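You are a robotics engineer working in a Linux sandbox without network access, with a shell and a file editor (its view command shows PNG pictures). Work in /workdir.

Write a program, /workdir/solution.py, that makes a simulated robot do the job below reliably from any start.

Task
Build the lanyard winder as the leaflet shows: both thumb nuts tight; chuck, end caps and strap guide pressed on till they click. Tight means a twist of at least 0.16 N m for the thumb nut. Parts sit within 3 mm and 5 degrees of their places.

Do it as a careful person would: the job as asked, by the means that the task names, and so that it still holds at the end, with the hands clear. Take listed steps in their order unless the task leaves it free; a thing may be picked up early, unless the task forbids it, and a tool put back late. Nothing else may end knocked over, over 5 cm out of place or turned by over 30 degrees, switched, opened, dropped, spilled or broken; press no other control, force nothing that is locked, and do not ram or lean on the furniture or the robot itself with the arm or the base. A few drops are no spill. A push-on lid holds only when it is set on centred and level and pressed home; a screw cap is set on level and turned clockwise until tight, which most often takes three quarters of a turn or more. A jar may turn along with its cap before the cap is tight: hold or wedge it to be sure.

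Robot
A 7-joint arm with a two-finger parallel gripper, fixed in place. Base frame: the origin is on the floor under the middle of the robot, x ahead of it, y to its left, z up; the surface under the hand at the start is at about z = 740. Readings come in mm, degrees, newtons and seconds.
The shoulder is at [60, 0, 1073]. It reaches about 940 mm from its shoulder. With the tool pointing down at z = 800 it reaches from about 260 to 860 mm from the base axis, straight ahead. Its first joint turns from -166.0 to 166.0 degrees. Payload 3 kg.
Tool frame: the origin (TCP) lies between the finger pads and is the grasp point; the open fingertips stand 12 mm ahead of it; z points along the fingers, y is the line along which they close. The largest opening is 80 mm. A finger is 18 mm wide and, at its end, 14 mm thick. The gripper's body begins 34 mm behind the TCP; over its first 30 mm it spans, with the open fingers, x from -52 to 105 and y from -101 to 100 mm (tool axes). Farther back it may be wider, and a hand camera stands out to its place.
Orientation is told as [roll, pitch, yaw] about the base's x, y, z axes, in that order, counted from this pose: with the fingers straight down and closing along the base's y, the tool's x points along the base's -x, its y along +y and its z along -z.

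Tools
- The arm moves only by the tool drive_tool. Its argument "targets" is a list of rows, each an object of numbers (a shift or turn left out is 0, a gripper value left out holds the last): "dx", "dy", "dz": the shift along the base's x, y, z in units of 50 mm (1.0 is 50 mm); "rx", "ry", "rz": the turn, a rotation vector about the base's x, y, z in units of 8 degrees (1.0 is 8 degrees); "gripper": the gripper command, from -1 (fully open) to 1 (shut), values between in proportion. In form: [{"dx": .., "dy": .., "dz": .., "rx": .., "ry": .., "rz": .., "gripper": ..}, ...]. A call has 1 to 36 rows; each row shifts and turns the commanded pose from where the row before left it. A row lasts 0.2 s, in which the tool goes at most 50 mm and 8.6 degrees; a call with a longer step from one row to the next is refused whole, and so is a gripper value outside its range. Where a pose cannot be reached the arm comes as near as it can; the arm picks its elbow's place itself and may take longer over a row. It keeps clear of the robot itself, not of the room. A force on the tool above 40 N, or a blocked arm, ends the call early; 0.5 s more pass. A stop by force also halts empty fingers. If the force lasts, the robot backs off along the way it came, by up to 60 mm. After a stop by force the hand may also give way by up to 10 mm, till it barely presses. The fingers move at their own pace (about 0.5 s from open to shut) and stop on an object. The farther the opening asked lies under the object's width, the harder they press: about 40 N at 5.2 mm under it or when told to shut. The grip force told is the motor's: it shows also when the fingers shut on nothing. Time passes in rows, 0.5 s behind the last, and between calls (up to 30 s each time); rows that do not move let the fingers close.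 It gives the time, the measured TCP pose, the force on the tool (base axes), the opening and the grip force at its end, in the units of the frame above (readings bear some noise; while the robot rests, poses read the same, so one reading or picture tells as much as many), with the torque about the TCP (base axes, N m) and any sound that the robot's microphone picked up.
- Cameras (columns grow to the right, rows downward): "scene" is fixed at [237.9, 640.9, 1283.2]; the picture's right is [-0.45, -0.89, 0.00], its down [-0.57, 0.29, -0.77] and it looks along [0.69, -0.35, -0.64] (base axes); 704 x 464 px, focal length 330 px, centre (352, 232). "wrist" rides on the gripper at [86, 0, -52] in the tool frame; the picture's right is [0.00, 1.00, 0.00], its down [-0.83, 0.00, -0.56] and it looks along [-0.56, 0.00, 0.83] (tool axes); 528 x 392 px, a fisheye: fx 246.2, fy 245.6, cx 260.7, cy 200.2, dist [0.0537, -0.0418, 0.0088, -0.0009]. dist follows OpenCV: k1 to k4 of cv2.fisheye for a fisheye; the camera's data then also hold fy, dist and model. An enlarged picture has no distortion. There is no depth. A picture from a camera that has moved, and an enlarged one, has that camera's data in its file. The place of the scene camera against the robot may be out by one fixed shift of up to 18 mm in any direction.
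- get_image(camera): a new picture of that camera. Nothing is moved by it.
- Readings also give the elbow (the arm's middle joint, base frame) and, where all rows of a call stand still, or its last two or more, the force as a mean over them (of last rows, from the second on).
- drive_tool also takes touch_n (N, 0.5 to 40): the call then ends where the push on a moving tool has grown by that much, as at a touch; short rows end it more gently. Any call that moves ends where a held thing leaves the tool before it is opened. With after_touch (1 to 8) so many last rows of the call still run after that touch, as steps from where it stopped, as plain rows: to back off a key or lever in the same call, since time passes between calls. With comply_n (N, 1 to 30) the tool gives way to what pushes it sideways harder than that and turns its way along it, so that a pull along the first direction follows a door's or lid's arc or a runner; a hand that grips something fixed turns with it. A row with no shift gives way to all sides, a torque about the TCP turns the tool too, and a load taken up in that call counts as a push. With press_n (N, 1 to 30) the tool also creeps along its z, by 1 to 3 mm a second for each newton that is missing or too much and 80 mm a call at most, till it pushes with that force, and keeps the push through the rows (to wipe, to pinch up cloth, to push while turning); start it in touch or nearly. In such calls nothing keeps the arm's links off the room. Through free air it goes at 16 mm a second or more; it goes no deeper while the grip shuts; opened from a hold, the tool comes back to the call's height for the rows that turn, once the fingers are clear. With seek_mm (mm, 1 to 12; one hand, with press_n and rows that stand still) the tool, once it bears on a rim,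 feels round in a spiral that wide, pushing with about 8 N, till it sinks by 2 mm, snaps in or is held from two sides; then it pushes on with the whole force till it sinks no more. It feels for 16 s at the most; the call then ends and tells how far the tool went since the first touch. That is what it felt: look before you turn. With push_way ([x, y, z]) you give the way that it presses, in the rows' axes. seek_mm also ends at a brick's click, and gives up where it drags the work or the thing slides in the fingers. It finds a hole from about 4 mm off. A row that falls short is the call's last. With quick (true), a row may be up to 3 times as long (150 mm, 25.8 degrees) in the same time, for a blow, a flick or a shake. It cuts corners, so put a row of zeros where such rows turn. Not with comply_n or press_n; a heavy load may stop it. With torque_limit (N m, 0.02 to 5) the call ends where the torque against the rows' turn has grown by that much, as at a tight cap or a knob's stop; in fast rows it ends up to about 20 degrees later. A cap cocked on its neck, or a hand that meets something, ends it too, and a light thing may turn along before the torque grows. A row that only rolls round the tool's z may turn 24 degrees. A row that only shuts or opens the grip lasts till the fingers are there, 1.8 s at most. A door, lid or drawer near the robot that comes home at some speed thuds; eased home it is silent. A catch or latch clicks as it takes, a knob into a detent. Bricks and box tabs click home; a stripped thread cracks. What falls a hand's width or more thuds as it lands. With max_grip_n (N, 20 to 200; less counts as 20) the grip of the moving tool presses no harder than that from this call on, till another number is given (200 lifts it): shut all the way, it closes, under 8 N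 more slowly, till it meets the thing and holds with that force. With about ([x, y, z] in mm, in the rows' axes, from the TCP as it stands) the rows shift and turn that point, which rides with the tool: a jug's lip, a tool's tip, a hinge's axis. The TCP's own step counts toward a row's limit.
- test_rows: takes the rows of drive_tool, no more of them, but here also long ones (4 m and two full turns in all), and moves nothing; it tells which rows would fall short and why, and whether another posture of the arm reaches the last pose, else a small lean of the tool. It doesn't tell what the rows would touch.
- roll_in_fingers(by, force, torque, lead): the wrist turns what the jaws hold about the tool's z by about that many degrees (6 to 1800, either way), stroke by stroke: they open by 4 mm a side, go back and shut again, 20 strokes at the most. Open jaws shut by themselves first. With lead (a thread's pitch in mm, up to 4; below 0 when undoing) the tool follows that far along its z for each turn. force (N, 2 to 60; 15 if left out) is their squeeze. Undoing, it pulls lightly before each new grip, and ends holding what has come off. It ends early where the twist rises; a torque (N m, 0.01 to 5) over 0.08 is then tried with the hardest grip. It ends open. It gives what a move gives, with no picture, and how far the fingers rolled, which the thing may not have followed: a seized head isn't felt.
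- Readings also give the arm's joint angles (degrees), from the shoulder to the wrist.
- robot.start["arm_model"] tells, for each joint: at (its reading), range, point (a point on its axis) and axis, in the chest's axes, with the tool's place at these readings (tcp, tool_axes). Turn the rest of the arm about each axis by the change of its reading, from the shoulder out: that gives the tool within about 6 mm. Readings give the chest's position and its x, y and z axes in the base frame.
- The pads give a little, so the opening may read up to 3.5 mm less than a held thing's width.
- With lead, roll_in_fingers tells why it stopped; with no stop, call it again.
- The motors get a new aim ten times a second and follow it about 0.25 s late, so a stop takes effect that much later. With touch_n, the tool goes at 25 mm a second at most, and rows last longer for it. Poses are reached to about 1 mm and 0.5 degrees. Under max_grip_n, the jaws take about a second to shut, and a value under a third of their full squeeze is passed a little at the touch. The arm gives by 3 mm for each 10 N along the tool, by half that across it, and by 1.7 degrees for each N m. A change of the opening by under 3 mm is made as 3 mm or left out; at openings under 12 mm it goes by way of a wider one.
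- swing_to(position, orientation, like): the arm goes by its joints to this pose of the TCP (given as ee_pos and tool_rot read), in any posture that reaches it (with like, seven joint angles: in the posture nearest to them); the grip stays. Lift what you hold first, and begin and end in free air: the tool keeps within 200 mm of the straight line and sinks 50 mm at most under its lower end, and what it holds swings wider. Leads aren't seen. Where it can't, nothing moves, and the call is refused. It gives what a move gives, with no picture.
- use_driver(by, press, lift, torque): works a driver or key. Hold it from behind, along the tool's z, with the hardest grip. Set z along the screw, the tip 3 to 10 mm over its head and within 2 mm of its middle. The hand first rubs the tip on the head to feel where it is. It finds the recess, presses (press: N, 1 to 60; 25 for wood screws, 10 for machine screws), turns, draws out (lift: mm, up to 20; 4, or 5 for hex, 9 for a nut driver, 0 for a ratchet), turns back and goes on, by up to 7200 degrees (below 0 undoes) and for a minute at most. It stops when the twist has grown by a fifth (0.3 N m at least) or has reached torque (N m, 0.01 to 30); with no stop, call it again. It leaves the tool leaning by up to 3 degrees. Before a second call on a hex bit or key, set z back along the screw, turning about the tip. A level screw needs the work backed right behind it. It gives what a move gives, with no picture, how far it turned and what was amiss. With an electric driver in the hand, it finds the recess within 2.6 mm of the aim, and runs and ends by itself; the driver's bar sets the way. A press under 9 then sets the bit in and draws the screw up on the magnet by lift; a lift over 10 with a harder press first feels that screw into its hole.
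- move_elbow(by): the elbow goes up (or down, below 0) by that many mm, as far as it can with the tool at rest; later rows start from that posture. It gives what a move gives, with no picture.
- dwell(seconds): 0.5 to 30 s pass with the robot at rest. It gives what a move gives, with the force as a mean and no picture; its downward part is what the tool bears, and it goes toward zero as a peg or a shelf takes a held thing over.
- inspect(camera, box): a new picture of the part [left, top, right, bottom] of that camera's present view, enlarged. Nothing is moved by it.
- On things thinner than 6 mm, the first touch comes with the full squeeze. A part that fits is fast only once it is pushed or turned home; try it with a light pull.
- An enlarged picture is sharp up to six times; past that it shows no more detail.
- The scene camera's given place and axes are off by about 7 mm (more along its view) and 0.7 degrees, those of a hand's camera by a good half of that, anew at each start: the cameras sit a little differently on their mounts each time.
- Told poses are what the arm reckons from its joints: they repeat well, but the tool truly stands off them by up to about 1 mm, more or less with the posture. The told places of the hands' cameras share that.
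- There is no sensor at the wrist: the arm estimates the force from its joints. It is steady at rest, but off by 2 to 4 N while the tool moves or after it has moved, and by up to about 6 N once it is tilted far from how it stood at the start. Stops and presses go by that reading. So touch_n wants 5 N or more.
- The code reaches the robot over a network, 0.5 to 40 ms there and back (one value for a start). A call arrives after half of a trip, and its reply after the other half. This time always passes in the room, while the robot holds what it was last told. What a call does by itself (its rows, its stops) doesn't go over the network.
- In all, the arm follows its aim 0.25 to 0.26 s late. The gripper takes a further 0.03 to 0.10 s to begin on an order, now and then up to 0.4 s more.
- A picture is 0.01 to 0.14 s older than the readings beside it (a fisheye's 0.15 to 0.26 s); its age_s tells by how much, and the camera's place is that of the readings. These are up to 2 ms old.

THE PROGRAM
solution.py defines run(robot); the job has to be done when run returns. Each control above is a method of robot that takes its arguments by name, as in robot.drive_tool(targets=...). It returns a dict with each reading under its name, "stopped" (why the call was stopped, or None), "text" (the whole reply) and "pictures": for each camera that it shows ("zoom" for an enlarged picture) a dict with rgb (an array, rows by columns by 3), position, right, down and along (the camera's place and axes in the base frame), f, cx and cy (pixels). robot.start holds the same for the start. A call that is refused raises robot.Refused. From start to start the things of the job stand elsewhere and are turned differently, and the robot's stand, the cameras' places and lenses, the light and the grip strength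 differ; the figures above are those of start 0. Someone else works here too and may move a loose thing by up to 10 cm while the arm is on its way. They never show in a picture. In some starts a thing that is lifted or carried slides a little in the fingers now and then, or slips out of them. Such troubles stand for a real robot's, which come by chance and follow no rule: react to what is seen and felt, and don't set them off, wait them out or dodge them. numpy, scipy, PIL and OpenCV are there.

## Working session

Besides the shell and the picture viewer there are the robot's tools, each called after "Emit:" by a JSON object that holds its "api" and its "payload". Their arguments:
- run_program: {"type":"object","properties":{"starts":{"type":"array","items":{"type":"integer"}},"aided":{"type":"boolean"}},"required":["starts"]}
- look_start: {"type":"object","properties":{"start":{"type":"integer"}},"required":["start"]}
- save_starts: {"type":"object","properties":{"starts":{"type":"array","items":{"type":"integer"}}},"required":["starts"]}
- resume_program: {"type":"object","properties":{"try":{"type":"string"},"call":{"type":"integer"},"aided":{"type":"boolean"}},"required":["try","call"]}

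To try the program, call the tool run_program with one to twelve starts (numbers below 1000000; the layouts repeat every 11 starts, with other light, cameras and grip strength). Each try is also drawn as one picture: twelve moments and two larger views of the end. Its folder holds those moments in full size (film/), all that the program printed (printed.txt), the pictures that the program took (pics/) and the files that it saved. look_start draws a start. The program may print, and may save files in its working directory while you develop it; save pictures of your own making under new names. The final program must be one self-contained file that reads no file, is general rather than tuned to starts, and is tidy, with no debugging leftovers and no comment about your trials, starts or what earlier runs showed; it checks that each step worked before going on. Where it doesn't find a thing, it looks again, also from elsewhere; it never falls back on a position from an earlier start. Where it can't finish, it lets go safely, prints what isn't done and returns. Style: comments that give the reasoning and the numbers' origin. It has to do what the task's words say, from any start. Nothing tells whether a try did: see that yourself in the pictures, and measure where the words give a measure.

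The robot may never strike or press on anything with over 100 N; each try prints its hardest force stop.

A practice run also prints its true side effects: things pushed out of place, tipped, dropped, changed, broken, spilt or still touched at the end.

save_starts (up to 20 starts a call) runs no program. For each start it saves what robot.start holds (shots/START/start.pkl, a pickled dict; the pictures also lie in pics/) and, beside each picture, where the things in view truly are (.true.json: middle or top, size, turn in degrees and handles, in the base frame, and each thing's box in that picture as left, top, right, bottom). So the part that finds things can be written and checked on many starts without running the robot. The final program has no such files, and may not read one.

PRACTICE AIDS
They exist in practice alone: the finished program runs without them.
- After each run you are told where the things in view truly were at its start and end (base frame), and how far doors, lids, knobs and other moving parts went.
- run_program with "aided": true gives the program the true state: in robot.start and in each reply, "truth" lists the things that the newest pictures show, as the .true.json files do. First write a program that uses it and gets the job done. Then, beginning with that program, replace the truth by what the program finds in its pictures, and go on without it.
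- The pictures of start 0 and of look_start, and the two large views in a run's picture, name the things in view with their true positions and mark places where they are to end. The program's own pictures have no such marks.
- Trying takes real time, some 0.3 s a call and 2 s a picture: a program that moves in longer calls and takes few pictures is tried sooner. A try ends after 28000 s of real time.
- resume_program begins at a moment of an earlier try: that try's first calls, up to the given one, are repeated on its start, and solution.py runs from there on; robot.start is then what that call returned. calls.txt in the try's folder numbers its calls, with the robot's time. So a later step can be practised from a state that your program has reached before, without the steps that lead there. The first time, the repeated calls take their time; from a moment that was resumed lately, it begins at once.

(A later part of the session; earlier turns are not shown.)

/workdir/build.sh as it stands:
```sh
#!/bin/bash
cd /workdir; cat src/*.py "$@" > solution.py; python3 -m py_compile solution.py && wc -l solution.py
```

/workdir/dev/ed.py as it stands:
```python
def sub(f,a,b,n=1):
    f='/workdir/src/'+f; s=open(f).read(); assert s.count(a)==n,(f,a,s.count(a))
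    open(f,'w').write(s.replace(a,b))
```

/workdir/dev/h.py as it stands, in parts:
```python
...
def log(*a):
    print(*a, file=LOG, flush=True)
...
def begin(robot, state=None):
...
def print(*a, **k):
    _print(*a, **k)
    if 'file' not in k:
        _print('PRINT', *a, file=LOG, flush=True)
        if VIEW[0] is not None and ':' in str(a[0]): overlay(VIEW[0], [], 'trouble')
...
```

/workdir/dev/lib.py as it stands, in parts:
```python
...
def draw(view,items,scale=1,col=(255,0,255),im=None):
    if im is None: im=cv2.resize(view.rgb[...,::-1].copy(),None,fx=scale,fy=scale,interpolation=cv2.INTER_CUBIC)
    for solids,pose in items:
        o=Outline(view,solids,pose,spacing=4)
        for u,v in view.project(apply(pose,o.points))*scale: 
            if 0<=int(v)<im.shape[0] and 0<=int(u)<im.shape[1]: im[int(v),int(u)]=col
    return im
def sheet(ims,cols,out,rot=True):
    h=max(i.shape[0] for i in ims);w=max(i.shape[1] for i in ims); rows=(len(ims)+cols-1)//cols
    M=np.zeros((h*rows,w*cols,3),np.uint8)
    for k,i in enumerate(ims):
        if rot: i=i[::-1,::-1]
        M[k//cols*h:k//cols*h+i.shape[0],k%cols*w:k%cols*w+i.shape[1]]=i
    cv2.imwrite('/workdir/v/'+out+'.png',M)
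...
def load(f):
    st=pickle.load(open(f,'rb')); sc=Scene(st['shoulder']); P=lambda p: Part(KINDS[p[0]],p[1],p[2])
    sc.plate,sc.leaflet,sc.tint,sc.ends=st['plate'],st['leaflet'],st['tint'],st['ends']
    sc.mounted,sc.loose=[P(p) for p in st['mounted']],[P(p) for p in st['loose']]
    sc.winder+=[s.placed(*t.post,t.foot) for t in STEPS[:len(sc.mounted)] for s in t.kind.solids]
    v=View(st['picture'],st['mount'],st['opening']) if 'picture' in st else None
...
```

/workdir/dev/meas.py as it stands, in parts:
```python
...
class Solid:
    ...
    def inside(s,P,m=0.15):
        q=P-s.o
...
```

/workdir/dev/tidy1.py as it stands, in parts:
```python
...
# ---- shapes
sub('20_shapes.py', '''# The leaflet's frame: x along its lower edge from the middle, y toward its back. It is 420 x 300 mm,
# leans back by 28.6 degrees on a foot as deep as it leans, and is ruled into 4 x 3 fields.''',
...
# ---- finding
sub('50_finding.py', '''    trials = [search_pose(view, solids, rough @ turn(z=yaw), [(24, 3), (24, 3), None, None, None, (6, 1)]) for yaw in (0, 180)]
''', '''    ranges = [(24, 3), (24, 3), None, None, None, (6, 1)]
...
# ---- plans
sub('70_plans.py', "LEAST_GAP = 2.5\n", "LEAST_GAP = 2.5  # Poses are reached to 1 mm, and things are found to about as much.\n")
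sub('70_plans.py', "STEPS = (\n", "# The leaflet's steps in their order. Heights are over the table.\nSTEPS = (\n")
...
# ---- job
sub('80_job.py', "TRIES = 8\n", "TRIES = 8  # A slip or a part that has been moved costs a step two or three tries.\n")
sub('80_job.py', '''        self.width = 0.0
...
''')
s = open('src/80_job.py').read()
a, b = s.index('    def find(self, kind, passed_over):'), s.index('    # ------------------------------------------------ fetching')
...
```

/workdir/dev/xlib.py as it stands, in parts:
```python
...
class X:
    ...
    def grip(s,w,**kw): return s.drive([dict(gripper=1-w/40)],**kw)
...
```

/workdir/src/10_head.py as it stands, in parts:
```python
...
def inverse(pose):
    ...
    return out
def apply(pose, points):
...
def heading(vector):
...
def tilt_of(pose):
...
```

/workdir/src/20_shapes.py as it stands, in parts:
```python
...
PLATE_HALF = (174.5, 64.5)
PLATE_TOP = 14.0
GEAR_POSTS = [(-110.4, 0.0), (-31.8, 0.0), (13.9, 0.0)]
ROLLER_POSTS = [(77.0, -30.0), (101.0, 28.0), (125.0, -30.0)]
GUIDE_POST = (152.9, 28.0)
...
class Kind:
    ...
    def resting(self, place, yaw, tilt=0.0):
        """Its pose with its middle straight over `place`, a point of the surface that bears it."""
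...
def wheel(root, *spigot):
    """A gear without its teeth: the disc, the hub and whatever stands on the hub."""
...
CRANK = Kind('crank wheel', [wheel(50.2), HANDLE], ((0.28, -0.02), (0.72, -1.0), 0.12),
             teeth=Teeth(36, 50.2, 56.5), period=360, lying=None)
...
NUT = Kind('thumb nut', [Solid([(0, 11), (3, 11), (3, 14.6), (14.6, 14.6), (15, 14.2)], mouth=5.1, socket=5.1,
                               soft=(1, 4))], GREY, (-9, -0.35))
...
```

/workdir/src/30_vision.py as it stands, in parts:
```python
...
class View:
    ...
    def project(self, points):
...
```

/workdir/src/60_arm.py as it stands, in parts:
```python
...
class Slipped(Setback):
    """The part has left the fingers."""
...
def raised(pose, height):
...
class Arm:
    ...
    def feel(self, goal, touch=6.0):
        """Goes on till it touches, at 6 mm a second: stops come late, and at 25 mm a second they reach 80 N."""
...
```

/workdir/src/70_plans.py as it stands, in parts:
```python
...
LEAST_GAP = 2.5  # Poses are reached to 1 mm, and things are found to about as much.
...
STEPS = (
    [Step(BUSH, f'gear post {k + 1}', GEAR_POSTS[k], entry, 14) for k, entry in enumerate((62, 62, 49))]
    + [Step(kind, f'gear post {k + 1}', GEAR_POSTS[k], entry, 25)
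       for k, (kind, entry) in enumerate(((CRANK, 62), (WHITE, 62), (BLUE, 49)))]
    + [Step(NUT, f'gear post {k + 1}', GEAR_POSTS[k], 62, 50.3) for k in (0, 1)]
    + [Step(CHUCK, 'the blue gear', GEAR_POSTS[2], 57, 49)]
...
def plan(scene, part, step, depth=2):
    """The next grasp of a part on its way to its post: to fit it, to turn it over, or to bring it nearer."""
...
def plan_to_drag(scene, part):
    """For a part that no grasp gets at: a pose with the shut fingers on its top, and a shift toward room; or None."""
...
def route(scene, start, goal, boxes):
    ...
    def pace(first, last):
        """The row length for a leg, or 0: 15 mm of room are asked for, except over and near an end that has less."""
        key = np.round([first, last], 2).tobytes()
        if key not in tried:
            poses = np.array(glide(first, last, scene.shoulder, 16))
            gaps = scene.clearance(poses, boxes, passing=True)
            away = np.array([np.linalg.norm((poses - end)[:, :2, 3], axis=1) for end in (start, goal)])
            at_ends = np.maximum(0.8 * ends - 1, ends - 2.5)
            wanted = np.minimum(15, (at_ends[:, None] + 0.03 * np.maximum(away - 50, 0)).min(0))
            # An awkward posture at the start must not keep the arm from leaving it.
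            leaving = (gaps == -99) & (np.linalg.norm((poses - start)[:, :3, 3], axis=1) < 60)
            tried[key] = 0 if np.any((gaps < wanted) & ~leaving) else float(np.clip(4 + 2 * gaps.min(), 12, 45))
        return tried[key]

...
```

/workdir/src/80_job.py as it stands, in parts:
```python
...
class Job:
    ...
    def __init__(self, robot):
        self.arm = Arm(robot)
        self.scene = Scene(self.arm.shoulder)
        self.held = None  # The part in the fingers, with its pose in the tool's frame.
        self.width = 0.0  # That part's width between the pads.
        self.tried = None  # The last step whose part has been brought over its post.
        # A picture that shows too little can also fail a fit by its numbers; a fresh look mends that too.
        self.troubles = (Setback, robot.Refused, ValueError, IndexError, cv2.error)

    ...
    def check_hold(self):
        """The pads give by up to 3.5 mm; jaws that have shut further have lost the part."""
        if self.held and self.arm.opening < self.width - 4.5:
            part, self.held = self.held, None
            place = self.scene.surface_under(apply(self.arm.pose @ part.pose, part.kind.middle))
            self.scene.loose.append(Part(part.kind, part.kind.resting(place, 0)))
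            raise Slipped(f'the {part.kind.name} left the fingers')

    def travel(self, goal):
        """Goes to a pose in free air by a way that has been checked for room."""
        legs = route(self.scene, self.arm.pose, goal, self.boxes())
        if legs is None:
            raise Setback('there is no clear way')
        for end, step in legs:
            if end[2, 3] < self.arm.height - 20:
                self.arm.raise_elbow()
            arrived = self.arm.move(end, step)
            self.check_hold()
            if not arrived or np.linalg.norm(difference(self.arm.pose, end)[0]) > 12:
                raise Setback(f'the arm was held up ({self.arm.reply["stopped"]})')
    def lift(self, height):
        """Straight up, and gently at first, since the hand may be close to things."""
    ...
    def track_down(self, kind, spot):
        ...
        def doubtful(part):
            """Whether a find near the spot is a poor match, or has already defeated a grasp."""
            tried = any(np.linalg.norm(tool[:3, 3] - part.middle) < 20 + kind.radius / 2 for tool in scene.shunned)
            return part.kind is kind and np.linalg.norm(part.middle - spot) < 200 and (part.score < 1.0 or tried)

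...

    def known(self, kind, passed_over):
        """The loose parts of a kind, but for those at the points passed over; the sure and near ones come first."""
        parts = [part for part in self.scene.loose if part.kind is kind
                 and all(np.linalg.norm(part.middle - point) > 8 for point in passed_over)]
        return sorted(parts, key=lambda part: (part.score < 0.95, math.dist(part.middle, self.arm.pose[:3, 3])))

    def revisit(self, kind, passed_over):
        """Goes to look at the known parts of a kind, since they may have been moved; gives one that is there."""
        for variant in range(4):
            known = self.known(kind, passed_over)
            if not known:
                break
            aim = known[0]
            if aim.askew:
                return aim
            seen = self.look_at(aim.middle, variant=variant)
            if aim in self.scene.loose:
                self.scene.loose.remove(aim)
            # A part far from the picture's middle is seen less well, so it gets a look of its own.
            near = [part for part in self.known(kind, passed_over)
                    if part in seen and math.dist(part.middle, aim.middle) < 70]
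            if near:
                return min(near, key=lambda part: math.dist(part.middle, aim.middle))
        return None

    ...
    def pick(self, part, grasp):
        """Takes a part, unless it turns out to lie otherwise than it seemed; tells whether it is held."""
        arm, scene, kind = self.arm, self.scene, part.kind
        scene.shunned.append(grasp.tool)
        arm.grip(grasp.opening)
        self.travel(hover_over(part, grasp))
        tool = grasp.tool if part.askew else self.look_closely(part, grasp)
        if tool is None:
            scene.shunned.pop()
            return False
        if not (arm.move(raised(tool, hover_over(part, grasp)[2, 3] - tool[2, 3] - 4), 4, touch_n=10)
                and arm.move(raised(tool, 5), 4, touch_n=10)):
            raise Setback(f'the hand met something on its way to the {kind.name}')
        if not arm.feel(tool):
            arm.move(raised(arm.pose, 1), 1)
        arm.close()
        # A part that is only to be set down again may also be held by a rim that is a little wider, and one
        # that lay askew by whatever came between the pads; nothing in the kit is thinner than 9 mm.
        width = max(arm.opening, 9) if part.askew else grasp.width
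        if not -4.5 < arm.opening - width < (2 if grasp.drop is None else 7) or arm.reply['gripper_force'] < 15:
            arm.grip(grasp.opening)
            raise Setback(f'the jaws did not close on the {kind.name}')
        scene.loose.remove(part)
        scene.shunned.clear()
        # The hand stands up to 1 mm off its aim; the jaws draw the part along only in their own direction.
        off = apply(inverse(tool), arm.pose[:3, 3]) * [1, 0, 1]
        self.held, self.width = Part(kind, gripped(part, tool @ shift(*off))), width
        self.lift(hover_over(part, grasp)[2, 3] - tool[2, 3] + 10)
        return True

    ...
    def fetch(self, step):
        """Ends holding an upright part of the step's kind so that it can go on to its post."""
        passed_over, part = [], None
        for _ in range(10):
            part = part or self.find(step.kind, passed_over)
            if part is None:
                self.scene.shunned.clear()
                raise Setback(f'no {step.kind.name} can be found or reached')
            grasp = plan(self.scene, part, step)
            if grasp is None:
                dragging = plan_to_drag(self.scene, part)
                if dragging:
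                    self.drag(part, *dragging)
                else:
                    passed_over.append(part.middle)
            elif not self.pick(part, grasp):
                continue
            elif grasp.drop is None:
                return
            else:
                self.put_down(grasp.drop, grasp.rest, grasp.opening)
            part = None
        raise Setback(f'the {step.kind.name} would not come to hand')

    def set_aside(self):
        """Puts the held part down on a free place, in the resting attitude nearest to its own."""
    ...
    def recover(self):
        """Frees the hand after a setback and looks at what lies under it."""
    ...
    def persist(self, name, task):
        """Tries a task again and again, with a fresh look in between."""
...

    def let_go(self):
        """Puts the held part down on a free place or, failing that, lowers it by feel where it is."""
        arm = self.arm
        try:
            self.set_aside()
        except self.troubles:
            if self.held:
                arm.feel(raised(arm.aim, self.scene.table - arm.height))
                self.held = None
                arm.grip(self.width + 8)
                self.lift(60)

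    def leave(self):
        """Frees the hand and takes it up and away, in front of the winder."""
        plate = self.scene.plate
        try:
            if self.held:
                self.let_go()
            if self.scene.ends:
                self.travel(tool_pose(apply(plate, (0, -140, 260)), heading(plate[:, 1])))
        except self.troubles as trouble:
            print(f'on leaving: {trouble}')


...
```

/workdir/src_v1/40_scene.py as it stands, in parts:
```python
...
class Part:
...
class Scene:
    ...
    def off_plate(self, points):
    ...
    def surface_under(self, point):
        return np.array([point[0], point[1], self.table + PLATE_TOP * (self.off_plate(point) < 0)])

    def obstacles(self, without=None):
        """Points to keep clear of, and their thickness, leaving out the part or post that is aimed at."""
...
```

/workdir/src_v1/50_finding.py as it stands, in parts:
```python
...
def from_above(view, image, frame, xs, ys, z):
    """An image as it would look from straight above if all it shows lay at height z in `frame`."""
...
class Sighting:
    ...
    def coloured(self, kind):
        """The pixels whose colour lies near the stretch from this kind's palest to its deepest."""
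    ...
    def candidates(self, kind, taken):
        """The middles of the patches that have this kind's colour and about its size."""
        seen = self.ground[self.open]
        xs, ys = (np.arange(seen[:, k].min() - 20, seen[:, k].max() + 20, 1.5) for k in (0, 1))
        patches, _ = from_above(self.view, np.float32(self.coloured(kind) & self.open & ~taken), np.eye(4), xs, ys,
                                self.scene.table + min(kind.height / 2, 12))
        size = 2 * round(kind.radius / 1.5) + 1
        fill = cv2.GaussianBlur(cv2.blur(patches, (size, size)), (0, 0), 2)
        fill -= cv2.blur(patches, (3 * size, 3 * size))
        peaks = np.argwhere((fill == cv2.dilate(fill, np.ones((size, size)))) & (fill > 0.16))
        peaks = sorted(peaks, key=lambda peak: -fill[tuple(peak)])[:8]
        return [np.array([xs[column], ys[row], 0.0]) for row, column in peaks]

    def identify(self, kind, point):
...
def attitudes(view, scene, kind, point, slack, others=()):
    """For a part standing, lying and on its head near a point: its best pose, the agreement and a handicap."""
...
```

```bash
cd /workdir && show(){ grep -v '^  #' runs/$1/log.txt | awk -v a="$2" -v b="$3" '$0 ~ a {f=1} f && $0 ~ b {print; exit} f{print}' | grep -v -E '^winder_in|^== state|aim reset' | sed 's/np.float64//g' | cut -c1-${4:-230}; echo; }; show 032_start120 "===== blue gear" "FAILED blue"; show 032_start120 "===== thumb nut on gear post 2" "FAILED thumb"
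```

```text
===== blue gear on gear post 3 real 477 cpu 64
take_in [('blue gear', [709.0, 601.0, 756.0], 0, (1.15))]
pick blue gear [709.47 600.66 755.68] lean 40 cost 27 drop
picked True [709.66 601.13 755.94]
see_held 0.6684566327430698 shift [-0.33 -0.21 -0.16] turn [-1.25 -0.12  2.01]
take_in [('blue gear', [451.0, 410.0, 756.0], 0, (1.0))]
pick blue gear [451.14 409.82 755.69] lean 5 cost 11 
picked True [450.61 409.37 755.78]
PRINT INJECT blue gear [-78. -49. 106.] row 13 of 21
PRINT blue gear on gear post 3: the blue gear left the fingers
take_in [('thumb nut', [512.0, 61.0, 747.0], 0, (1.31)), ('roller', [746.0, 69.0, 754.0], 0, (1.19))]
take_in [('thumb nut', [512.0, 60.0, 747.0], 0, (1.27))]
take_in [('thumb nut', [512.0, 60.0, 747.0], 0, (1.33)), ('blue gear', [463.0, 221.0, 756.0], 180, (0.89)), ('roller', [744.0, -149.0, 754.0], 0, (0.82))]
find_askew blue gear [580.9  169.4  753.67] (array([463.13, 220.94, 757.12]), 179)
===== blue gear on gear post 3 real 576 cpu 91
see_mounted uvz [14.07 -0.05 24.03] tilt 0.0 yaw -3.2 above -0.77 agree 0.05
see_mounted uvz [13.95  0.01 23.62] tilt 0.0 yaw -3.9 above -1.17 agree 0.01
see_mounted uvz [13.61 -0.35 23.74] tilt 0.0 yaw -12.8 above -1.33 agree 0.04
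pick blue gear [463.13 220.94 757.12] lean 3 cost 10 drop
picked True [463.13 220.94 757.12]
see_held 0.31738891085950244 shift [ 0.64 -0.14  0.46] turn [ 0.03 -0.37  2.11]
take_in [('blue gear', [451.0, 410.0, 756.0], 124, (0.9))]
pick blue gear [451.49 410.21 755.9 ] lean 0 cost 4 drop
picked True [451.17 409.93 755.98]
PRINT blue gear on gear post 3: the blue gear left the fingers
take_in [('blue gear', [449.0, 501.0, 756.0], 0, (1.04))]
===== blue gear on gear post 3 real 648 cpu 109
see_mounted uvz [13.94 -0.11 23.85] tilt 0.0 yaw -1.3 above -1.05 agree 0.07
see_mounted uvz [13.98 -0.15 23.54] tilt 0.0 yaw -3.9 above -1.18 agree 0.03
see_mounted uvz [13.77 -0.38 23.96] tilt 0.0 yaw -4.4 above -1.17 agree 0.02
take_in [('blue gear', [449.0, 500.0, 756.0], 0, (0.98))]
pick blue gear [449.27 500.3  755.7 ] lean 0 cost 9 
picked True [449.02 500.11 755.72]
PRINT blue gear on gear post 3: the blue gear left the fingers
PRINT FAILED blue gear on gear post 3 blue gear on gear post 3 failed 3 times

===== thumb nut on gear post 2 real 739 cpu 130
take_in [('end cap', [473.0, -138.0, 747.0], 0, (1.37)), ('end cap', [462.0, -243.0, 747.0], 0, (1.34)), ('thumb nut', [402.0, -230.0, 747.0], 0, (1.26))]
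pick thumb nut [ 402.   -230.16  747.21] lean 5 cost 10 
picked True [ 401.67 -230.67  747.51]
PRINT INJECT thumb nut [-35.   3. 128.] row 14 of 17
PRINT thumb nut on gear post 2: the thumb nut left the fingers
take_in [('end cap', [492.0, -20.0, 747.0], 0, (1.37)), ('roller', [745.0, 68.0, 754.0], 0, (1.24))]
take_in [('roller', [745.0, 69.0, 754.0], 0, (1.24)), ('thumb nut', [772.0, 119.0, 754.0], 90, (0.8))]
take_in [('roller', [723.0, -124.0, 754.0], 0, (1.15))]
find_askew thumb nut [621.8  143.4  753.67] None
===== thumb nut on gear post 2 real 770 cpu 137
see_mounted uvz [-31.42   0.04  51.72] tilt 0.0 yaw -0.0 above 1.92 agree 0.18
see_mounted uvz [-31.29  -0.04  52.45] tilt 0.0 yaw 0.0 above 2.15 agree 0.18
see_mounted uvz [-31.87  -0.32  51.66] tilt 0.0 yaw -0.1 above 1.68 agree 0.11
take_in [('roller', [745.0, 69.0, 754.0], 0, (1.26))]
take_in [('roller', [745.0, 69.0, 754.0], 0, (1.21)), ('thumb nut', [770.0, 120.0, 754.0], 90, (0.88))]
pick thumb nut [769.59 120.29 754.27] lean 5 cost 26 drop
PRINT thumb nut on gear post 2: the thumb nut is no longer where it was seen
take_in [('roller', [745.0, 69.0, 754.0], 0, (1.24))]
take_in [('roller', [745.0, 69.0, 754.0], 0, (1.29)), ('thumb nut', [769.0, 120.0, 754.0], 90, (0.94))]
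take_in [('roller', [745.0, 69.0, 754.0], 0, (1.22))]
find_askew thumb nut [769.6  120.7  739.67] (array([768.56, 119.68, 757.64]), 2)
===== thumb nut on gear post 2 real 796 cpu 144
see_mounted uvz [-31.37   0.06  51.77] tilt 0.0 yaw -0.0 above 2.04 agree 0.17
see_mounted uvz [-31.25  -0.06  52.99] tilt 0.0 yaw 0.0 above 2.64 agree 0.16
see_mounted uvz [-31.6    0.01  51.59] tilt 0.0 yaw -0.0 above 1.59 agree 0.09
pick thumb nut [768.56 119.68 757.64] lean 7 cost 16 drop
PRINT thumb nut on gear post 2: the thumb nut left the fingers
PRINT FAILED thumb nut on gear post 2 thumb nut on gear post 2 failed 3 times
```

```bash
cd /workdir && raw(){ awk -v a="$2" -v n="$3" 'index($0,a){f=1} f{print; k++} k>n{exit}' runs/$1/log.txt | sed 's/@j.*//; s/np.float64//g; s/ T[-0-9. ]* w/ w/' | cut -c1-190; echo; }; raw 032_start120 "pick blue gear [451.49" 17; raw 032_start120 "pick blue gear [449.27" 17;  raw 032_start120 "pick thumb nut [768.56" 12; ls runs/032_start120 | grep -E "trouble|FAILED" | tr '\n' ' '
```

```text
pick blue gear [451.49 410.21 755.9 ] lean 0 cost 4 drop
  #487 d {1 max_grip_n: 200} t697 P423.6 379.7 949.0 R-0.2 10.1 46.3 F0.1 -0.6 -1.2 w61.2/0   
  #488 d {6} t698 P453.0 419.9 835.2 R-0.1 0.1 82.3 F-0.8 1.0 -1.0 w61.2/0   
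  #489 d {1} t699 P453.0 419.9 809.1 R-0.1 0.1 82.2 F1.1 0.3 -0.5 w61.2/0   
  #490 dwell {seconds: 0.5} t700 P452.8 419.5 809.2 R-0.1 0.1 82.1 F1.3 0.4 -0.4 w61.2/0   
  #491 inspect
  #492 d {2 touch_n: 10} t712 P451.5 419.9 804.2 R-0.1 0.1 83.6 F-1.1 1.1 -1.0 w61.2/0   
  #493 d {10 touch_n: 10} t715 P451.8 419.4 767.0 R-0.1 0.1 83.6 F0.7 0.1 0.2 w61.2/0   
  #494 d {5 touch_n: 6.0} t716 P451.5 419.2 761.3 R-0.1 0.1 83.6 F-0.5 0.0 0.3 w61.2/0   
  #495 d {1 max_grip_n: 20} t718 P452.1 419.2 761.3 R0.2 -0.1 83.7 F0.2 0.4 -0.1 w46.4/20   
  #496 d {1 max_grip_n: 200} t719 P452.1 419.2 761.3 R0.2 0.0 83.7 F0.1 0.5 -0.1 w46.4/32   
  #497 d {8} t721 P451.9 419.0 818.4 R0.3 0.0 83.6 F-0.4 1.0 -0.6 w46.4/32   
picked True [451.17 409.93 755.98]
  #498 d {1} t722 P451.6 418.8 835.1 R0.2 0.0 83.7 F0.1 0.0 -1.0 w46.4/33   
  #499 d {2} t723 P449.8 419.8 834.6 R0.2 0.0 97.5 F-1.7 -0.6 -1.8 w0.0/14 STOP stopped in row 2: the held thing left the tool; the commanded pose is now the measured one 
PRINT blue gear on gear post 3: the blue gear left the fingers
  #500 dwell {seconds: 0.5} t724 P449.9 419.7 834.6 R0.2 0.1 97.4 F-1.0 -0.3 -2.3 w0.0/26   
  #501 d {1} t725 P449.9 419.7 834.6 R0.2 0.1 97.4 F-1.0 -0.3 -2.2 w0.0/26   

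pick blue gear [449.27 500.3  755.7 ] lean 0 cost 9 
  #517 d {1 max_grip_n: 200} t748 P424.5 468.6 949.0 R-0.3 10.3 52.1 F-0.7 0.4 -0.7 w40.0/0   
  #518 d {3} t750 P448.6 500.3 835.4 R0.1 0.1 62.1 F-0.3 -0.7 -0.5 w40.0/0   
  #519 d {1} t750 P449.6 499.8 797.1 R0.1 0.0 62.0 F1.1 0.4 -1.3 w40.0/0   
  #520 dwell {seconds: 0.5} t752 P449.6 499.9 797.3 R0.1 0.0 62.0 F1.0 0.4 -1.3 w40.0/0   
  #521 inspect
  #522 d {1 touch_n: 10} t764 P449.8 499.8 793.5 R0.1 0.0 62.0 F1.0 1.9 -1.4 w40.0/0   
  #523 d {7 touch_n: 10} t766 P449.3 499.9 768.6 R0.1 0.0 62.0 F-0.7 0.3 -0.5 w40.0/0   
  #524 d {5 touch_n: 6.0} t768 P449.5 500.3 764.1 R0.1 0.0 62.0 F1.0 1.2 -0.3 w40.0/0   
  #525 d {1 max_grip_n: 20} t769 P449.6 500.2 764.5 R0.1 0.0 62.0 F1.0 1.2 -0.6 w25.6/20   
  #526 d {1 max_grip_n: 200} t770 P449.6 500.2 764.5 R0.1 -0.1 62.0 F1.1 1.2 -0.5 w25.2/32   
  #527 d {7} t772 P448.7 500.1 807.7 R0.1 -0.1 62.0 F1.3 0.9 -1.7 w25.2/32   
picked True [449.02 500.11 755.72]
== state held5 call 527
  #528 d {2} t773 P448.5 499.2 869.5 R0.1 0.0 62.0 F1.2 0.3 -1.3 w25.2/32   
  #529 d {18} t775 P502.0 374.4 869.7 R0.5 -0.1 17.4 F0.5 0.4 -1.1 w0.0/23 STOP heard: thud | stopped in row 6: the held thing left the tool; the commanded pose is now the measured one 
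PRINT blue gear on gear post 3: the blue gear left the fingers
PRINT FAILED blue gear on gear post 3 blue gear on gear post 3 failed 3 times

pick thumb nut [768.56 119.68 757.64] lean 7 cost 16 drop
  #667 d {1 max_grip_n: 200} t938 P615.0 144.5 912.1 R-0.3 9.9 -25.8 F0.2 0.7 -1.6 w43.9/0   
  #668 d {7} t940 P767.8 119.5 834.6 R1.7 -6.9 9.8 F-1.5 1.7 0.1 w43.9/0   
  #669 d {2} t941 P768.4 119.0 793.7 R1.7 -7.0 9.7 F-0.2 0.4 -1.5 w43.9/0   
  #670 d {2 touch_n: 10} t942 P768.4 119.0 789.6 R1.7 -7.0 9.7 F-0.1 0.4 -2.2 w43.9/0   
  #671 d {5 touch_n: 10} t944 P768.6 119.5 771.5 R1.3 -6.7 9.7 F-0.9 0.8 -2.3 w43.9/0   
  #672 d {5 touch_n: 6.0} t945 P768.7 119.9 766.7 R1.3 -6.6 9.7 F-0.1 -0.5 -2.3 w43.9/0   
  #673 d {1 max_grip_n: 20} t947 P768.6 119.8 767.1 R1.3 -6.6 9.7 F0.0 -0.4 -2.4 w14.8/20   
  #674 d {1 max_grip_n: 200} t948 P768.6 119.8 767.0 R1.3 -6.6 9.7 F-0.1 -0.3 -2.4 w14.8/32   
  #675 d {6} t949 P768.0 119.3 802.8 R1.3 -6.7 9.7 F0.5 -0.1 -1.0 w0.0/0 STOP stopped in row 6: the held thing left the tool; the commanded pose is now the measured one 
PRINT thumb nut on gear post 2: the thumb nut left the fingers
PRINT FAILED thumb nut on gear post 2 thumb nut on gear post 2 failed 3 times
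  #676 d {1} t950 P767.7 119.6 834.7 R1.3 -6.6 9.7 F1.0 0.4 -0.7 w0.0/0   

o051_trouble.png o082_trouble.png o1032_trouble.png o1144_trouble.png o1209_trouble.png o1354_trouble.png o1410_trouble.png o145_trouble.png o1549_trouble.png o1581_trouble.png o208_trouble.png o271_trouble.png o304_trouble.png o360_trouble.png o442_trouble.png o499_trouble.png o529_trouble.png o532_FAILED.png o548_trouble.png o613_trouble.png o646_trouble.png o675_trouble.png o679_FAILED.png o721_trouble.png o769_trouble.png o833_trouble.png o836_FAILED.png o853_trouble.png o974_trouble.png 
```

```bash
cd /workdir && ls runs/032_start*/*FAILED*; ls runs/032_start111/v*.pkl | wc -l; du -sh /workdir; cat dev/mont.py
```

```text
runs/032_start111/o1379_FAILED.png
runs/032_start111/o583_FAILED.png
runs/032_start117/o1207_FAILED.png
runs/032_start117/o1458_FAILED.png
runs/032_start117/o1724_FAILED.png
runs/032_start119/o1753_FAILED.png
runs/032_start119/o686_FAILED.png
runs/032_start120/o532_FAILED.png
runs/032_start120/o679_FAILED.png
runs/032_start120/o836_FAILED.png
76
5.3G	/workdir
import sys,cv2,numpy as np
# usage: mont.py out cols scale rot files...
out,cols,sc,rot=sys.argv[1],int(sys.argv[2]),float(sys.argv[3]),int(sys.argv[4])
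ims=[cv2.imread(f) for f in sys.argv[5:]]
if rot: ims=[cv2.rotate(i,cv2.ROTATE_180) for i in ims]
ims=[cv2.resize(i,None,fx=sc,fy=sc,interpolation=cv2.INTER_CUBIC if sc>1 else cv2.INTER_AREA) for i in ims]
h=max(i.shape[0] for i in ims);w=max(i.shape[1] for i in ims)
rows=(len(ims)+cols-1)//cols
M=np.zeros((h*rows,w*cols,3),np.uint8)
for k,i in enumerate(ims):
    cv2.putText(i,sys.argv[5+k].split('/')[-1][:-4],(3,12),0,0.45,(255,0,255),1)
    M[k//cols*h:k//cols*h+i.shape[0],k%cols*w:k%cols*w+i.shape[1]]=i
cv2.imwrite(out,M)
```

```bash
cd /workdir && python dev/mont.py v/f.png 3 0.9 0 runs/032_start111/o583_FAILED.png runs/032_start111/o1379_FAILED.png runs/032_start117/o1458_FAILED.png runs/032_start119/o686_FAILED.png runs/032_start119/o1753_FAILED.png runs/032_start120/o646_trouble.png
```

```text
(no output)
```

View /workdir/v/f.png

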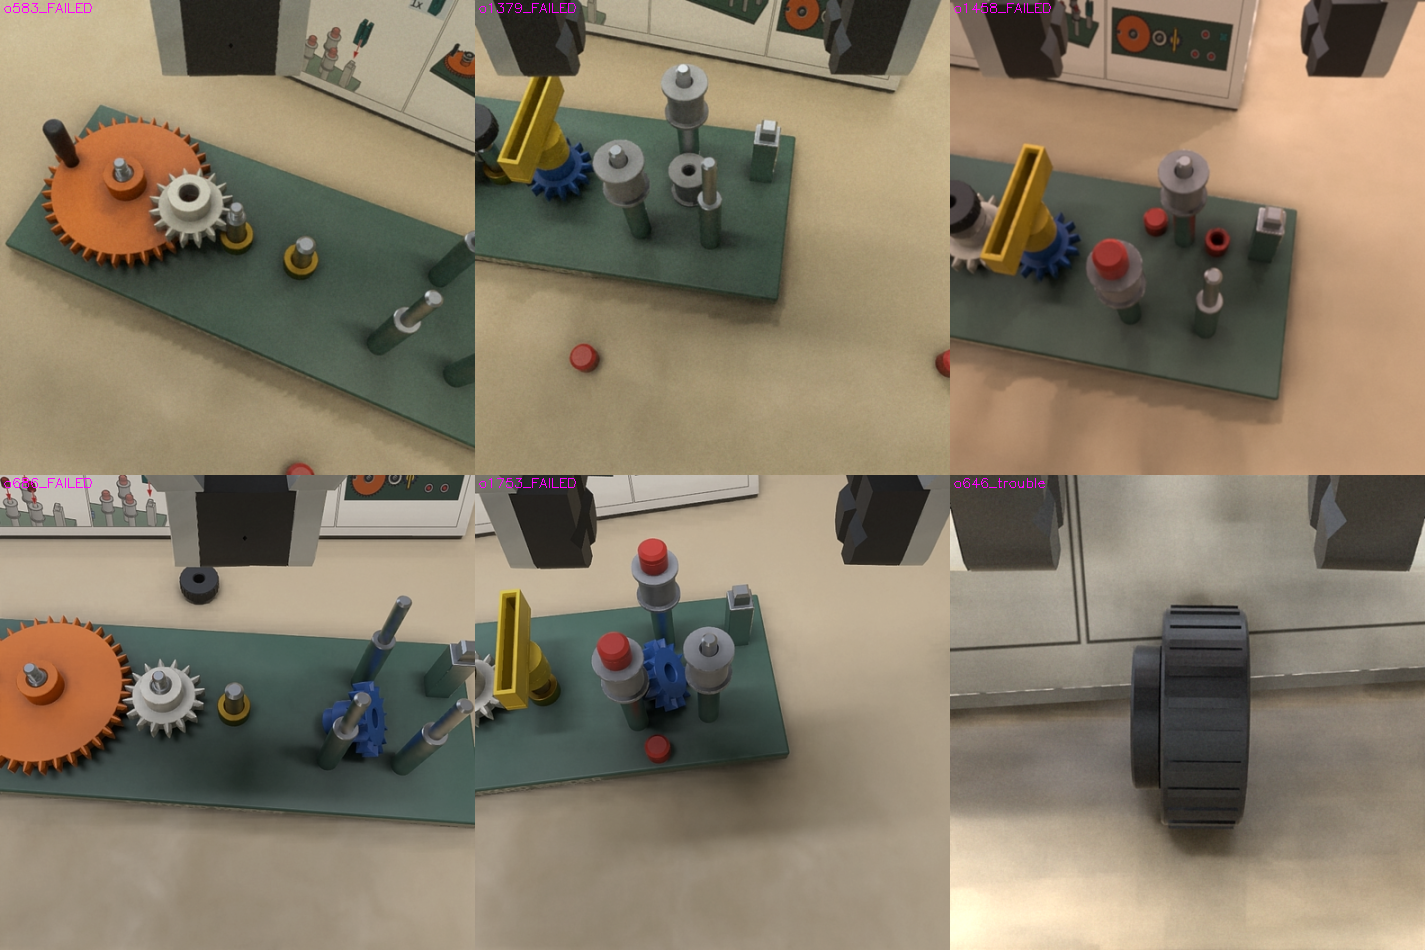

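```bash
cd /workdir && show(){ grep -v '^  #' runs/$1/log.txt | awk -v a="$2" -v b="$3" '$0 ~ a {f=1} f && $0 ~ b {print; exit} f{print}' | grep -v -E '^winder_in|^== state|aim reset|^see_mounted' | sed 's/np.float64//g' | grep -E "$4|PRINT|=====" | sed -E "/^take_in/ s/.*(\('$4'[^)]*\)\)).*/  seen \1/" | cut -c1-170; echo; }; show 032_start111 "===== white gear" "FAILED white" "white gear"; show 032_start119 "===== end cap on roller post 3" "FAILED end" "end cap" | head -30; show 032_start119 "===== blue gear" "FAILED blue" "blue gear" | head -24
```

```text
===== white gear on gear post 2 real 413 cpu 39
  seen ('white gear', [606.0, 540.0, 751.0], 0, (1.08))
pick white gear [606.45 539.97 751.44] lean 0 cost 5 
PRINT INJECT white gear [-32.  -0.  76.] row 9 of 10
PRINT white gear on gear post 2: the white gear left the fingers
  seen ('white gear', [629.0, 270.0, 765.0], 0, (1.11))
===== white gear on gear post 2 real 465 cpu 54
  seen ('white gear', [628.0, 276.0, 765.0], 0, (1.09))
  seen ('white gear', [629.0, 273.0, 765.0], 0, (1.1))
  seen ('white gear', [629.0, 278.0, 765.0], 0, (1.16))
PRINT white gear on gear post 2: no white gear can be found or reached
find_askew white gear [711.5  457.   739.42] None
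===== white gear on gear post 2 real 603 cpu 93
  seen ('white gear', [629.0, 273.0, 765.0], 0, (1.07))
  seen ('white gear', [629.0, 277.0, 765.0], 0, (1.19))
PRINT white gear on gear post 2: no white gear can be found or reached
PRINT FAILED white gear on gear post 2 white gear on gear post 2 failed 3 times

===== end cap on roller post 3 real 1899 cpu 284
  seen ('end cap', [617.0, -29.0, 762.0], 0, (1.35))
  seen ('end cap', [617.0, -29.0, 762.0], 0, (1.36))
  seen ('end cap', [618.0, -29.0, 762.0], 0, (1.38))
  seen ('end cap', [617.0, -29.0, 762.0], 0, (1.26))
  seen ('end cap', [617.0, -29.0, 762.0], 0, (1.38))
  seen ('end cap', [617.0, -29.0, 762.0], 0, (1.38))
  seen ('end cap', [618.0, -29.0, 762.0], 0, (1.32))
  seen ('end cap', [616.0, -28.0, 762.0], 0, (1.42))
PRINT end cap on roller post 3: no end cap can be found or reached
===== end cap on roller post 3 real 1962 cpu 296
  seen ('end cap', [617.0, -29.0, 762.0], 0, (1.35))
  seen ('end cap', [617.0, -29.0, 762.0], 0, (1.36))
  seen ('end cap', [617.0, -29.0, 762.0], 0, (1.36))
  seen ('end cap', [617.0, -29.0, 762.0], 0, (1.25))
  seen ('end cap', [617.0, -29.0, 762.0], 0, (1.38))
  seen ('end cap', [617.0, -30.0, 762.0], 0, (1.38))
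  seen ('end cap', [618.0, -29.0, 762.0], 0, (1.34))
  seen ('end cap', [616.0, -29.0, 762.0], 0, (1.42))
PRINT end cap on roller post 3: no end cap can be found or reached
===== end cap on roller post 3 real 2027 cpu 307
  seen ('end cap', [616.0, -29.0, 762.0], 0, (1.35))
  seen ('end cap', [617.0, -29.0, 762.0], 0, (1.35))
  seen ('end cap', [618.0, -29.0, 762.0], 0, (1.39))
  seen ('end cap', [616.0, -29.0, 762.0], 0, (1.26))
  seen ('end cap', [617.0, -29.0, 762.0], 0, (1.39))
  seen ('end cap', [617.0, -29.0, 762.0], 0, (1.38))
  seen ('end cap', [617.0, -29.0, 762.0], 0, (1.34))
  seen ('end cap', [616.0, -29.0, 762.0], 0, (1.41))
PRINT end cap on roller post 3: no end cap can be found or reached
===== blue gear on gear post 3 real 531 cpu 71
  seen ('blue gear', [720.0, 321.0, 757.0], 0, (0.98))
pick blue gear [719.59 320.62 756.56] lean 0 cost 7 
PRINT INJECT blue gear [14. -0. 63.] row 14 of 15
PRINT blue gear on gear post 3: the blue gear left the fingers
  seen ('blue gear', [662.0, -29.0, 771.0], 124, (0.96))
  seen ('blue gear', [657.0, -28.0, 771.0], 124, (0.78))
find_askew blue gear [669.4   45.9  754.56] None
===== blue gear on gear post 3 real 583 cpu 89
  seen ('blue gear', [662.0, -29.0, 771.0], 124, (0.84))
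  seen ('blue gear', [662.0, -29.0, 771.0], 124, (0.87))
  seen ('blue gear', [662.0, -29.0, 771.0], 124, (0.91))
find_askew blue gear [669.98 -50.14 740.57] None
  seen ('blue gear', [662.0, -29.0, 771.0], 124, (0.83))
PRINT blue gear on gear post 3: no blue gear can be found or reached
===== blue gear on gear post 3 real 681 cpu 115
  seen ('blue gear', [658.0, -25.0, 771.0], 0, (0.76))
find_askew blue gear [662.17 -29.16 770.8 ] None
  seen ('blue gear', [670.0, -33.0, 771.0], 124, (0.77))
  seen ('blue gear', [663.0, -29.0, 771.0], 124, (0.86))
  seen ('blue gear', [662.0, -29.0, 771.0], 124, (0.93))
  seen ('blue gear', [677.0, -51.0, 771.0], 124, (0.83))
  seen ('blue gear', [662.0, -29.0, 771.0], 124, (0.79))
find_askew blue gear [669.98 -50.14 740.57] None
```

```bash
cd /workdir && nproc && cat > dev/t12.py <<'EOF'
# map of places on the plate from which a dropped part can be fetched
exec(open('/workdir/dev/lib.py').read())
import multiprocessing as mp
run, done, = sys.argv[1], int(sys.argv[2])
def one(xy):
    sc,_,_,_ = load(f'/workdir/runs/{run}/s_done{done}.pkl')
    step = STEPS[done+1]; kind = step.kind
    p = apply(sc.plate, (*xy, 0))
    part = Part(kind, kind.resting(sc.surface_under(p), 0)); sc.loose=[part]
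    ob = sc.obstacles(part)[0]; ob = ob[ob[:,2] > part.bottom+2]
    if cdist(apply(part.pose, kind.cloud), ob).min() < 2 or cdist([part.middle], ob).min() < kind.radius: return ' '
    if plan(sc, part, step): return '.'
    if plan_to_drag(sc, part): return 'd'
    return '#'
xs, ys = range(20, 181, 10), range(70, -71, -10)
t=time.time()
with mp.Pool(int(sys.argv[3]) if len(sys.argv)>3 else 4) as pool: r = pool.map(one, [(x,y) for y in ys for x in xs], 1)
for k,y in enumerate(ys): print('%4d'%y, ' '.join(r[k*len(xs):(k+1)*len(xs)]))
print(r.count('#'), 'unreachable', r.count('d'), 'drag', '%.0fs'%(time.time()-t))
EOF
OMP_NUM_THREADS=1 timeout 570 python dev/t12.py 031_start108 13
```

```text
2
  70                                  
  60 . . . . . . . . . . . . . . . .  
  50 . . . . . . . . . . d d . d . .  
  40 d d d d . d d #   # # #       .  
  30 # # # # # # #       # #       #  
  20     # # # # #       # #       d  
  10     # # # # # # # # # # # d d .  
   0     # # # # # # # # # # # d d .  
 -10     # # # # # # # # # # d d . .  
 -20     # # #     # # #     d . . .  
 -30 # # # # #       # #       . . .  
 -40 # # # # #     # # #     # . . .  
 -50 . d d d # # # # d d d . . . . .  
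 -60 . . d d d d d d d d . . . . . .  
 -70                                  
79 unreachable 31 drag 372s
```

```bash
cd /workdir && python - <<'EOF'
exec(open('/workdir/dev/lib.py').read())
import re, os
n=0; carries=0
for d in sorted(glob.glob('runs/02[0-68]_*')+glob.glob('runs/031_*')):
    if not os.path.exists(d+'/log.txt') or not os.path.exists(d+'/s_survey.pkl'): continue
    L=open(d+'/log.txt').read().split('\n')
    if any('INJECT' in l for l in L): continue
    sc=load(d+'/s_survey.pkl')[0]; n+=1; carries+=sum(l.startswith('picked True') for l in L)
    for i,l in enumerate(L):
        if 'left the fingers' in l:
            m=next(re.search(r' P([-\d.]+) ([-\d.]+) ([-\d.]+)',x) for x in L[i::-1] if x.startswith('  #') and ' P' in x)
            print(d[5:], l[6:40], apply(inverse(sc.plate),[float(x) for x in m.groups()]).round())
print(n,'tries',carries,'carries')
EOF
```

```text
020_start41 crank wheel on gear post 1: the cr [-241.    5.   94.]
024_start47 crank wheel on gear post 1: the cr [-329. -291.   70.]
024_start47 chuck on the blue gear: the chuck  [ 89. -46. 165.]
031_start100 brass bush on gear post 3: the bra [-229.  -67.   95.]
031_start100 crank wheel on gear post 1: the cr [-273.  134.   75.]
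031_start107 chuck on the blue gear: the chuck  [-70. -85. 130.]
031_start107 strap guide on the square post: th [ 392. -109.   80.]
031_start108 roller on roller post 3: the rolle [ 387. -138.   96.]
26 tries 465 carries
```

```bash
cd /workdir && ls runs/032_start120/v6[1-7]*; cat > /tmp/b.py <<'EOF'
exec(open('/workdir/dev/lib.py').read())
ims=[]
for f in sorted(glob.glob('/workdir/runs/032_start120/v6[1-5]*_z.pkl')):
    sc,v,_,st=load(f)
    p=np.array([769.6,120.3,754.3])
    if not v.inside(v.project(p)): continue
    r=list(attitudes(v,sc,NUT,p,6))
    print(f[-10:], np.linalg.norm(v.camera[:3,3]-p).round(), [(round(tilt_of(a)),round(heading(a[:,2])),apply(a,NUT.middle).round(1).tolist(),round(b,2)) for a,b,c in r][:2])
    if np.linalg.norm(v.camera[:3,3]-p)<200: ims.append(draw(v,[(NUT.solids,r[1][0])],2))
if ims: sheet(ims,1,'a')
EOF
python /tmp/b.py
```

```text
ls: cannot access 'runs/032_start120/v6[1-7]*': No such file or directory
```

```bash
cd /workdir && cat > dev/fix1.py <<'EOF'
import sys
sys.path.insert(0, 'dev')
from ed import sub
# route: only plumb legs may be closer than 2 mm
sub('70_plans.py', '''            # An awkward posture at the start must not keep the arm from leaving it.
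''', '''            # However tight an end is, only a way straight up or down may graze anything.
            if not np.allclose(raised(first, (last - first)[2, 3]), last, atol=0.01):
                wanted = np.maximum(wanted, LEAST_GAP)
            # An awkward posture at the start must not keep the arm from leaving it.
''')
# the crank's disc as a surface
sub('20_shapes.py', "PLATE_TOP = 14.0\n", "PLATE_TOP = 14.0\nDISC_TOP = 35.0  # That of the crank wheel, once it sits on its bush.\n")
sub('40_scene.py', '''        return np.array([point[0], point[1], self.table + PLATE_TOP * (self.off_plate(point) < 0)])
''', '''        """Where a part at this point comes to lie: on the table, the plate or the mounted crank wheel."""
        height = PLATE_TOP * (self.off_plate(point) < 0)
        if any(part.kind is CRANK and math.dist(part.middle[:2], point[:2]) < CRANK.radius for part in self.mounted):
            height = DISC_TOP
        return np.array([point[0], point[1], self.table + height])
''')
sub('50_finding.py', '''        patches, _ = from_above(self.view, np.float32(self.coloured(kind) & self.open & ~taken), np.eye(4), xs, ys,
                                self.scene.table + min(kind.height / 2, 12))
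''', '''        z = self.scene.table + min(kind.height / 2, 12)
        patches, _ = from_above(self.view, np.float32(self.coloured(kind) & self.open & ~taken), np.eye(4), xs, ys, z)
''')
sub('50_finding.py', '''        return [np.array([xs[column], ys[row], 0.0]) for row, column in peaks]
''', '''        return [self.on_its_surface(np.array([xs[column], ys[row], z])) for row, column in peaks]

    def on_its_surface(self, point):
        """A point that was reckoned for a part on the table, moved up its line of sight if the winder bears it."""
        sight = self.view.camera[:3, 3] - point
        for height in (DISC_TOP, PLATE_TOP):
            nearer = point + sight * height / sight[2]
            if self.scene.surface_under(nearer)[2] > self.scene.table + height - 1:
                return nearer
        return point
''')
# parts passed over are doubted too
sub('80_job.py', '''        self.tried = None  # The last step whose part has been brought over its post.
''', '''        self.tried = None  # The last step whose part has been brought over its post.
        self.passed_over = []  # The middles of parts that the hand could not get at in the present try.
''')
sub('80_job.py', '''            """Whether a find near the spot is a poor match, or has already defeated a grasp."""
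            tried = any(np.linalg.norm(tool[:3, 3] - part.middle) < 20 + kind.radius / 2 for tool in scene.shunned)
''', '''            """Whether a find near the spot is a poor match, or could not be taken as it seemed to lie."""
            failures = self.passed_over + [tool[:3, 3] for tool in scene.shunned]
            tried = any(math.dist(point, part.middle) < 20 + kind.radius / 2 for point in failures)
''')
sub('80_job.py', '''    def known(self, kind, passed_over):
        """The loose parts of a kind, but for those at the points passed over; the sure and near ones come first."""
        parts = [part for part in self.scene.loose if part.kind is kind
                 and all(np.linalg.norm(part.middle - point) > 8 for point in passed_over)]
''', '''    def known(self, kind):
        """The loose parts of a kind, but for those passed over; the sure and near ones come first."""
        parts = [part for part in self.scene.loose
                 if part.kind is kind and all(math.dist(part.middle, point) > 8 for point in self.passed_over)]
''')
sub('80_job.py', '''            near = [part for part in self.known(kind, passed_over)
                    if part in seen and math.dist(part.middle, aim.middle) < 70]
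''', '''            near = [part for part in self.known(kind) if part in seen and math.dist(part.middle, aim.middle) < 70]
''')
s = open('src/80_job.py').read()
s = s.replace('kind, passed_over)', 'kind)').replace('        passed_over, part = [], None\n', '        self.passed_over, part = [], None\n')
s = s.replace('                    passed_over.append(part.middle)', '                    self.passed_over.append(part.middle)')
open('src/80_job.py', 'w').write(s)
sub('80_job.py', '''        scene.loose.remove(part)
        scene.shunned.clear()
''', '''        scene.loose.remove(part)
        scene.shunned.clear()
        self.passed_over.clear()
''')
# after a slip the jaws may have shut on something else
sub('80_job.py', '''            self.scene.loose.append(Part(part.kind, part.kind.resting(place, 0)))
            raise Slipped(f'the {part.kind.name} left the fingers')
''', '''            self.scene.loose.append(Part(part.kind, part.kind.resting(place, 0)))
            # Jaws that haven't met have caught the part by a thin end, or a post: neither may be carried off.
            if self.arm.opening > 3:
                self.lower_and_open()
            raise Slipped(f'the {part.kind.name} left the fingers')

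    def lower_and_open(self):
        """Lowers what is between the jaws by feel, just where it is, lets go and comes back up."""
        arm, height = self.arm, self.arm.height
        arm.feel(raised(arm.aim, self.scene.table - height))
        self.held = None
        arm.grip(self.width + 8)
        self.lift(max(height - arm.height, 2))
''')
s = open('src/80_job.py').read()
a, b = s.index('    def let_go(self):'), s.index('    def leave(self):')
s = s[:a] + '''    def let_go(self):
        """Puts the held part down on a free place or, failing that, where it is."""
        try:
            self.set_aside()
        except self.troubles:
            if self.held:
                self.lower_and_open()

''' + s[b:]
open('src/80_job.py', 'w').write(s)
EOF
python dev/fix1.py && grep -n passed_over src/80_job.py && grep "== state drop" runs/032_start111/log.txt runs/032_start120/log.txt | head -30 | grep -E "111.*drop4 |120.*drop7 " 
cat > dev/r1.py <<'EOF'
def run(robot):
    job = begin(robot, '/workdir/runs/032_start111/s_drop4.pkl')
    step = STEPS[4]; job.held = None; job.tried = step
    try:
        job.recover()
        job.persist(step.name, partial(job.fit, step)); print('OK')
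    except Exception: print(traceback.format_exc())
EOF
./build.sh dev/h.py dev/r1.py
```

```text
17:        self.passed_over = []  # The middles of parts that the hand could not get at in the present try.
171:            failures = self.passed_over + [tool[:3, 3] for tool in scene.shunned]
190:                 if part.kind is kind and all(math.dist(part.middle, point) > 8 for point in self.passed_over)]
274:        self.passed_over.clear()
328:        self.passed_over, part = [], None
340:                    self.passed_over.append(part.middle)
runs/032_start111/log.txt:== state drop4 call 374
runs/032_start120/log.txt:== state drop7 call 613
2239 solution.py
```

```bash
cd /workdir && python - <<'EOF'
import sys
sys.path.insert(0, 'dev')
from ed import sub
sub('80_job.py', "        self.passed_over.clear()\n", "")
EOF
./build.sh dev/h.py dev/r1.py
```

```text
2238 solution.py
```

Emit:
{"api": "resume_program", "payload": {"try": "032_start111", "call": 374}}

```text
start 111: the program ran to its end; ended at 695 s after 131 calls; force stops 0; side effects: none; picture: runs/033_start111/film.png
truly, at the start (base frame, mm): brass bush middle [437.0, 208.0, 745.0], turned -130.0 degrees; brass bush middle [569.0, 447.0, 745.0], turned 99.0 degrees; brass bush middle [517.0, 569.0, 745.0], turned -160.0 degrees; crank wheel middle [754.0, 483.0, 765.0], turned -113.0 degrees; white gear middle [606.0, 541.0, 752.0], turned -12.0 degrees; blue gear middle [415.0, 379.0, 756.0], turned 137.0 degrees; guide roller middle [433.0, -177.0, 754.0], turned -21.0 degrees; guide roller middle [717.0, 28.0, 754.0], turned 93.0 degrees; guide roller middle [606.0, -189.0, 754.0], turned -60.0 degrees; thumb nut middle [474.0, 40.0, 747.0], turned -137.0 degrees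; thumb nut middle [786.0, -261.0, 747.0], turned -19.0 degrees; card chuck middle [431.0, -54.0, 752.0], turned -126.0 degrees; end cap middle [501.0, 151.0, 747.0], turned -123.0 degrees; end cap middle [534.0, -77.0, 747.0], turned -105.0 degrees; end cap middle [605.0, -142.0, 747.0], turned 153.0 degrees; strap guide middle [755.0, -124.0, 750.0], turned -95.0 degrees
truly, at the end (base frame, mm): brass bush middle [620.0, 196.0, 759.0], turned -55.0 degrees; crank wheel middle [620.0, 320.0, 790.0], turned -87.0 degrees; white gear middle [620.0, 241.0, 777.0], turned 91.0 degrees; blue gear middle [415.0, 379.0, 756.0], turned 137.0 degrees; guide roller middle [433.0, -177.0, 754.0], turned -21.0 degrees; guide roller middle [717.0, 28.0, 754.0], turned 93.0 degrees; guide roller middle [606.0, -189.0, 754.0], turned -60.0 degrees; thumb nut middle [474.0, 40.0, 747.0], turned -137.0 degrees; thumb nut middle [786.0, -261.0, 747.0], turned -19.0 degrees; card chuck middle [431.0, -54.0, 752.0], turned -126.0 degrees; end cap middle [501.0, 151.0, 747.0], turned -123.0 degrees; end cap middle [534.0, -77.0, 747.0], turned -105.0 degrees; strap guide middle [755.0, -124.0, 750.0], turned -95.0 degrees; winder base middle [620.0, 210.0, 795.0], turned -90.0 degrees; winder leaflet middle [864.0, 158.0, 873.0], turned -96.0 degrees
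OK
```

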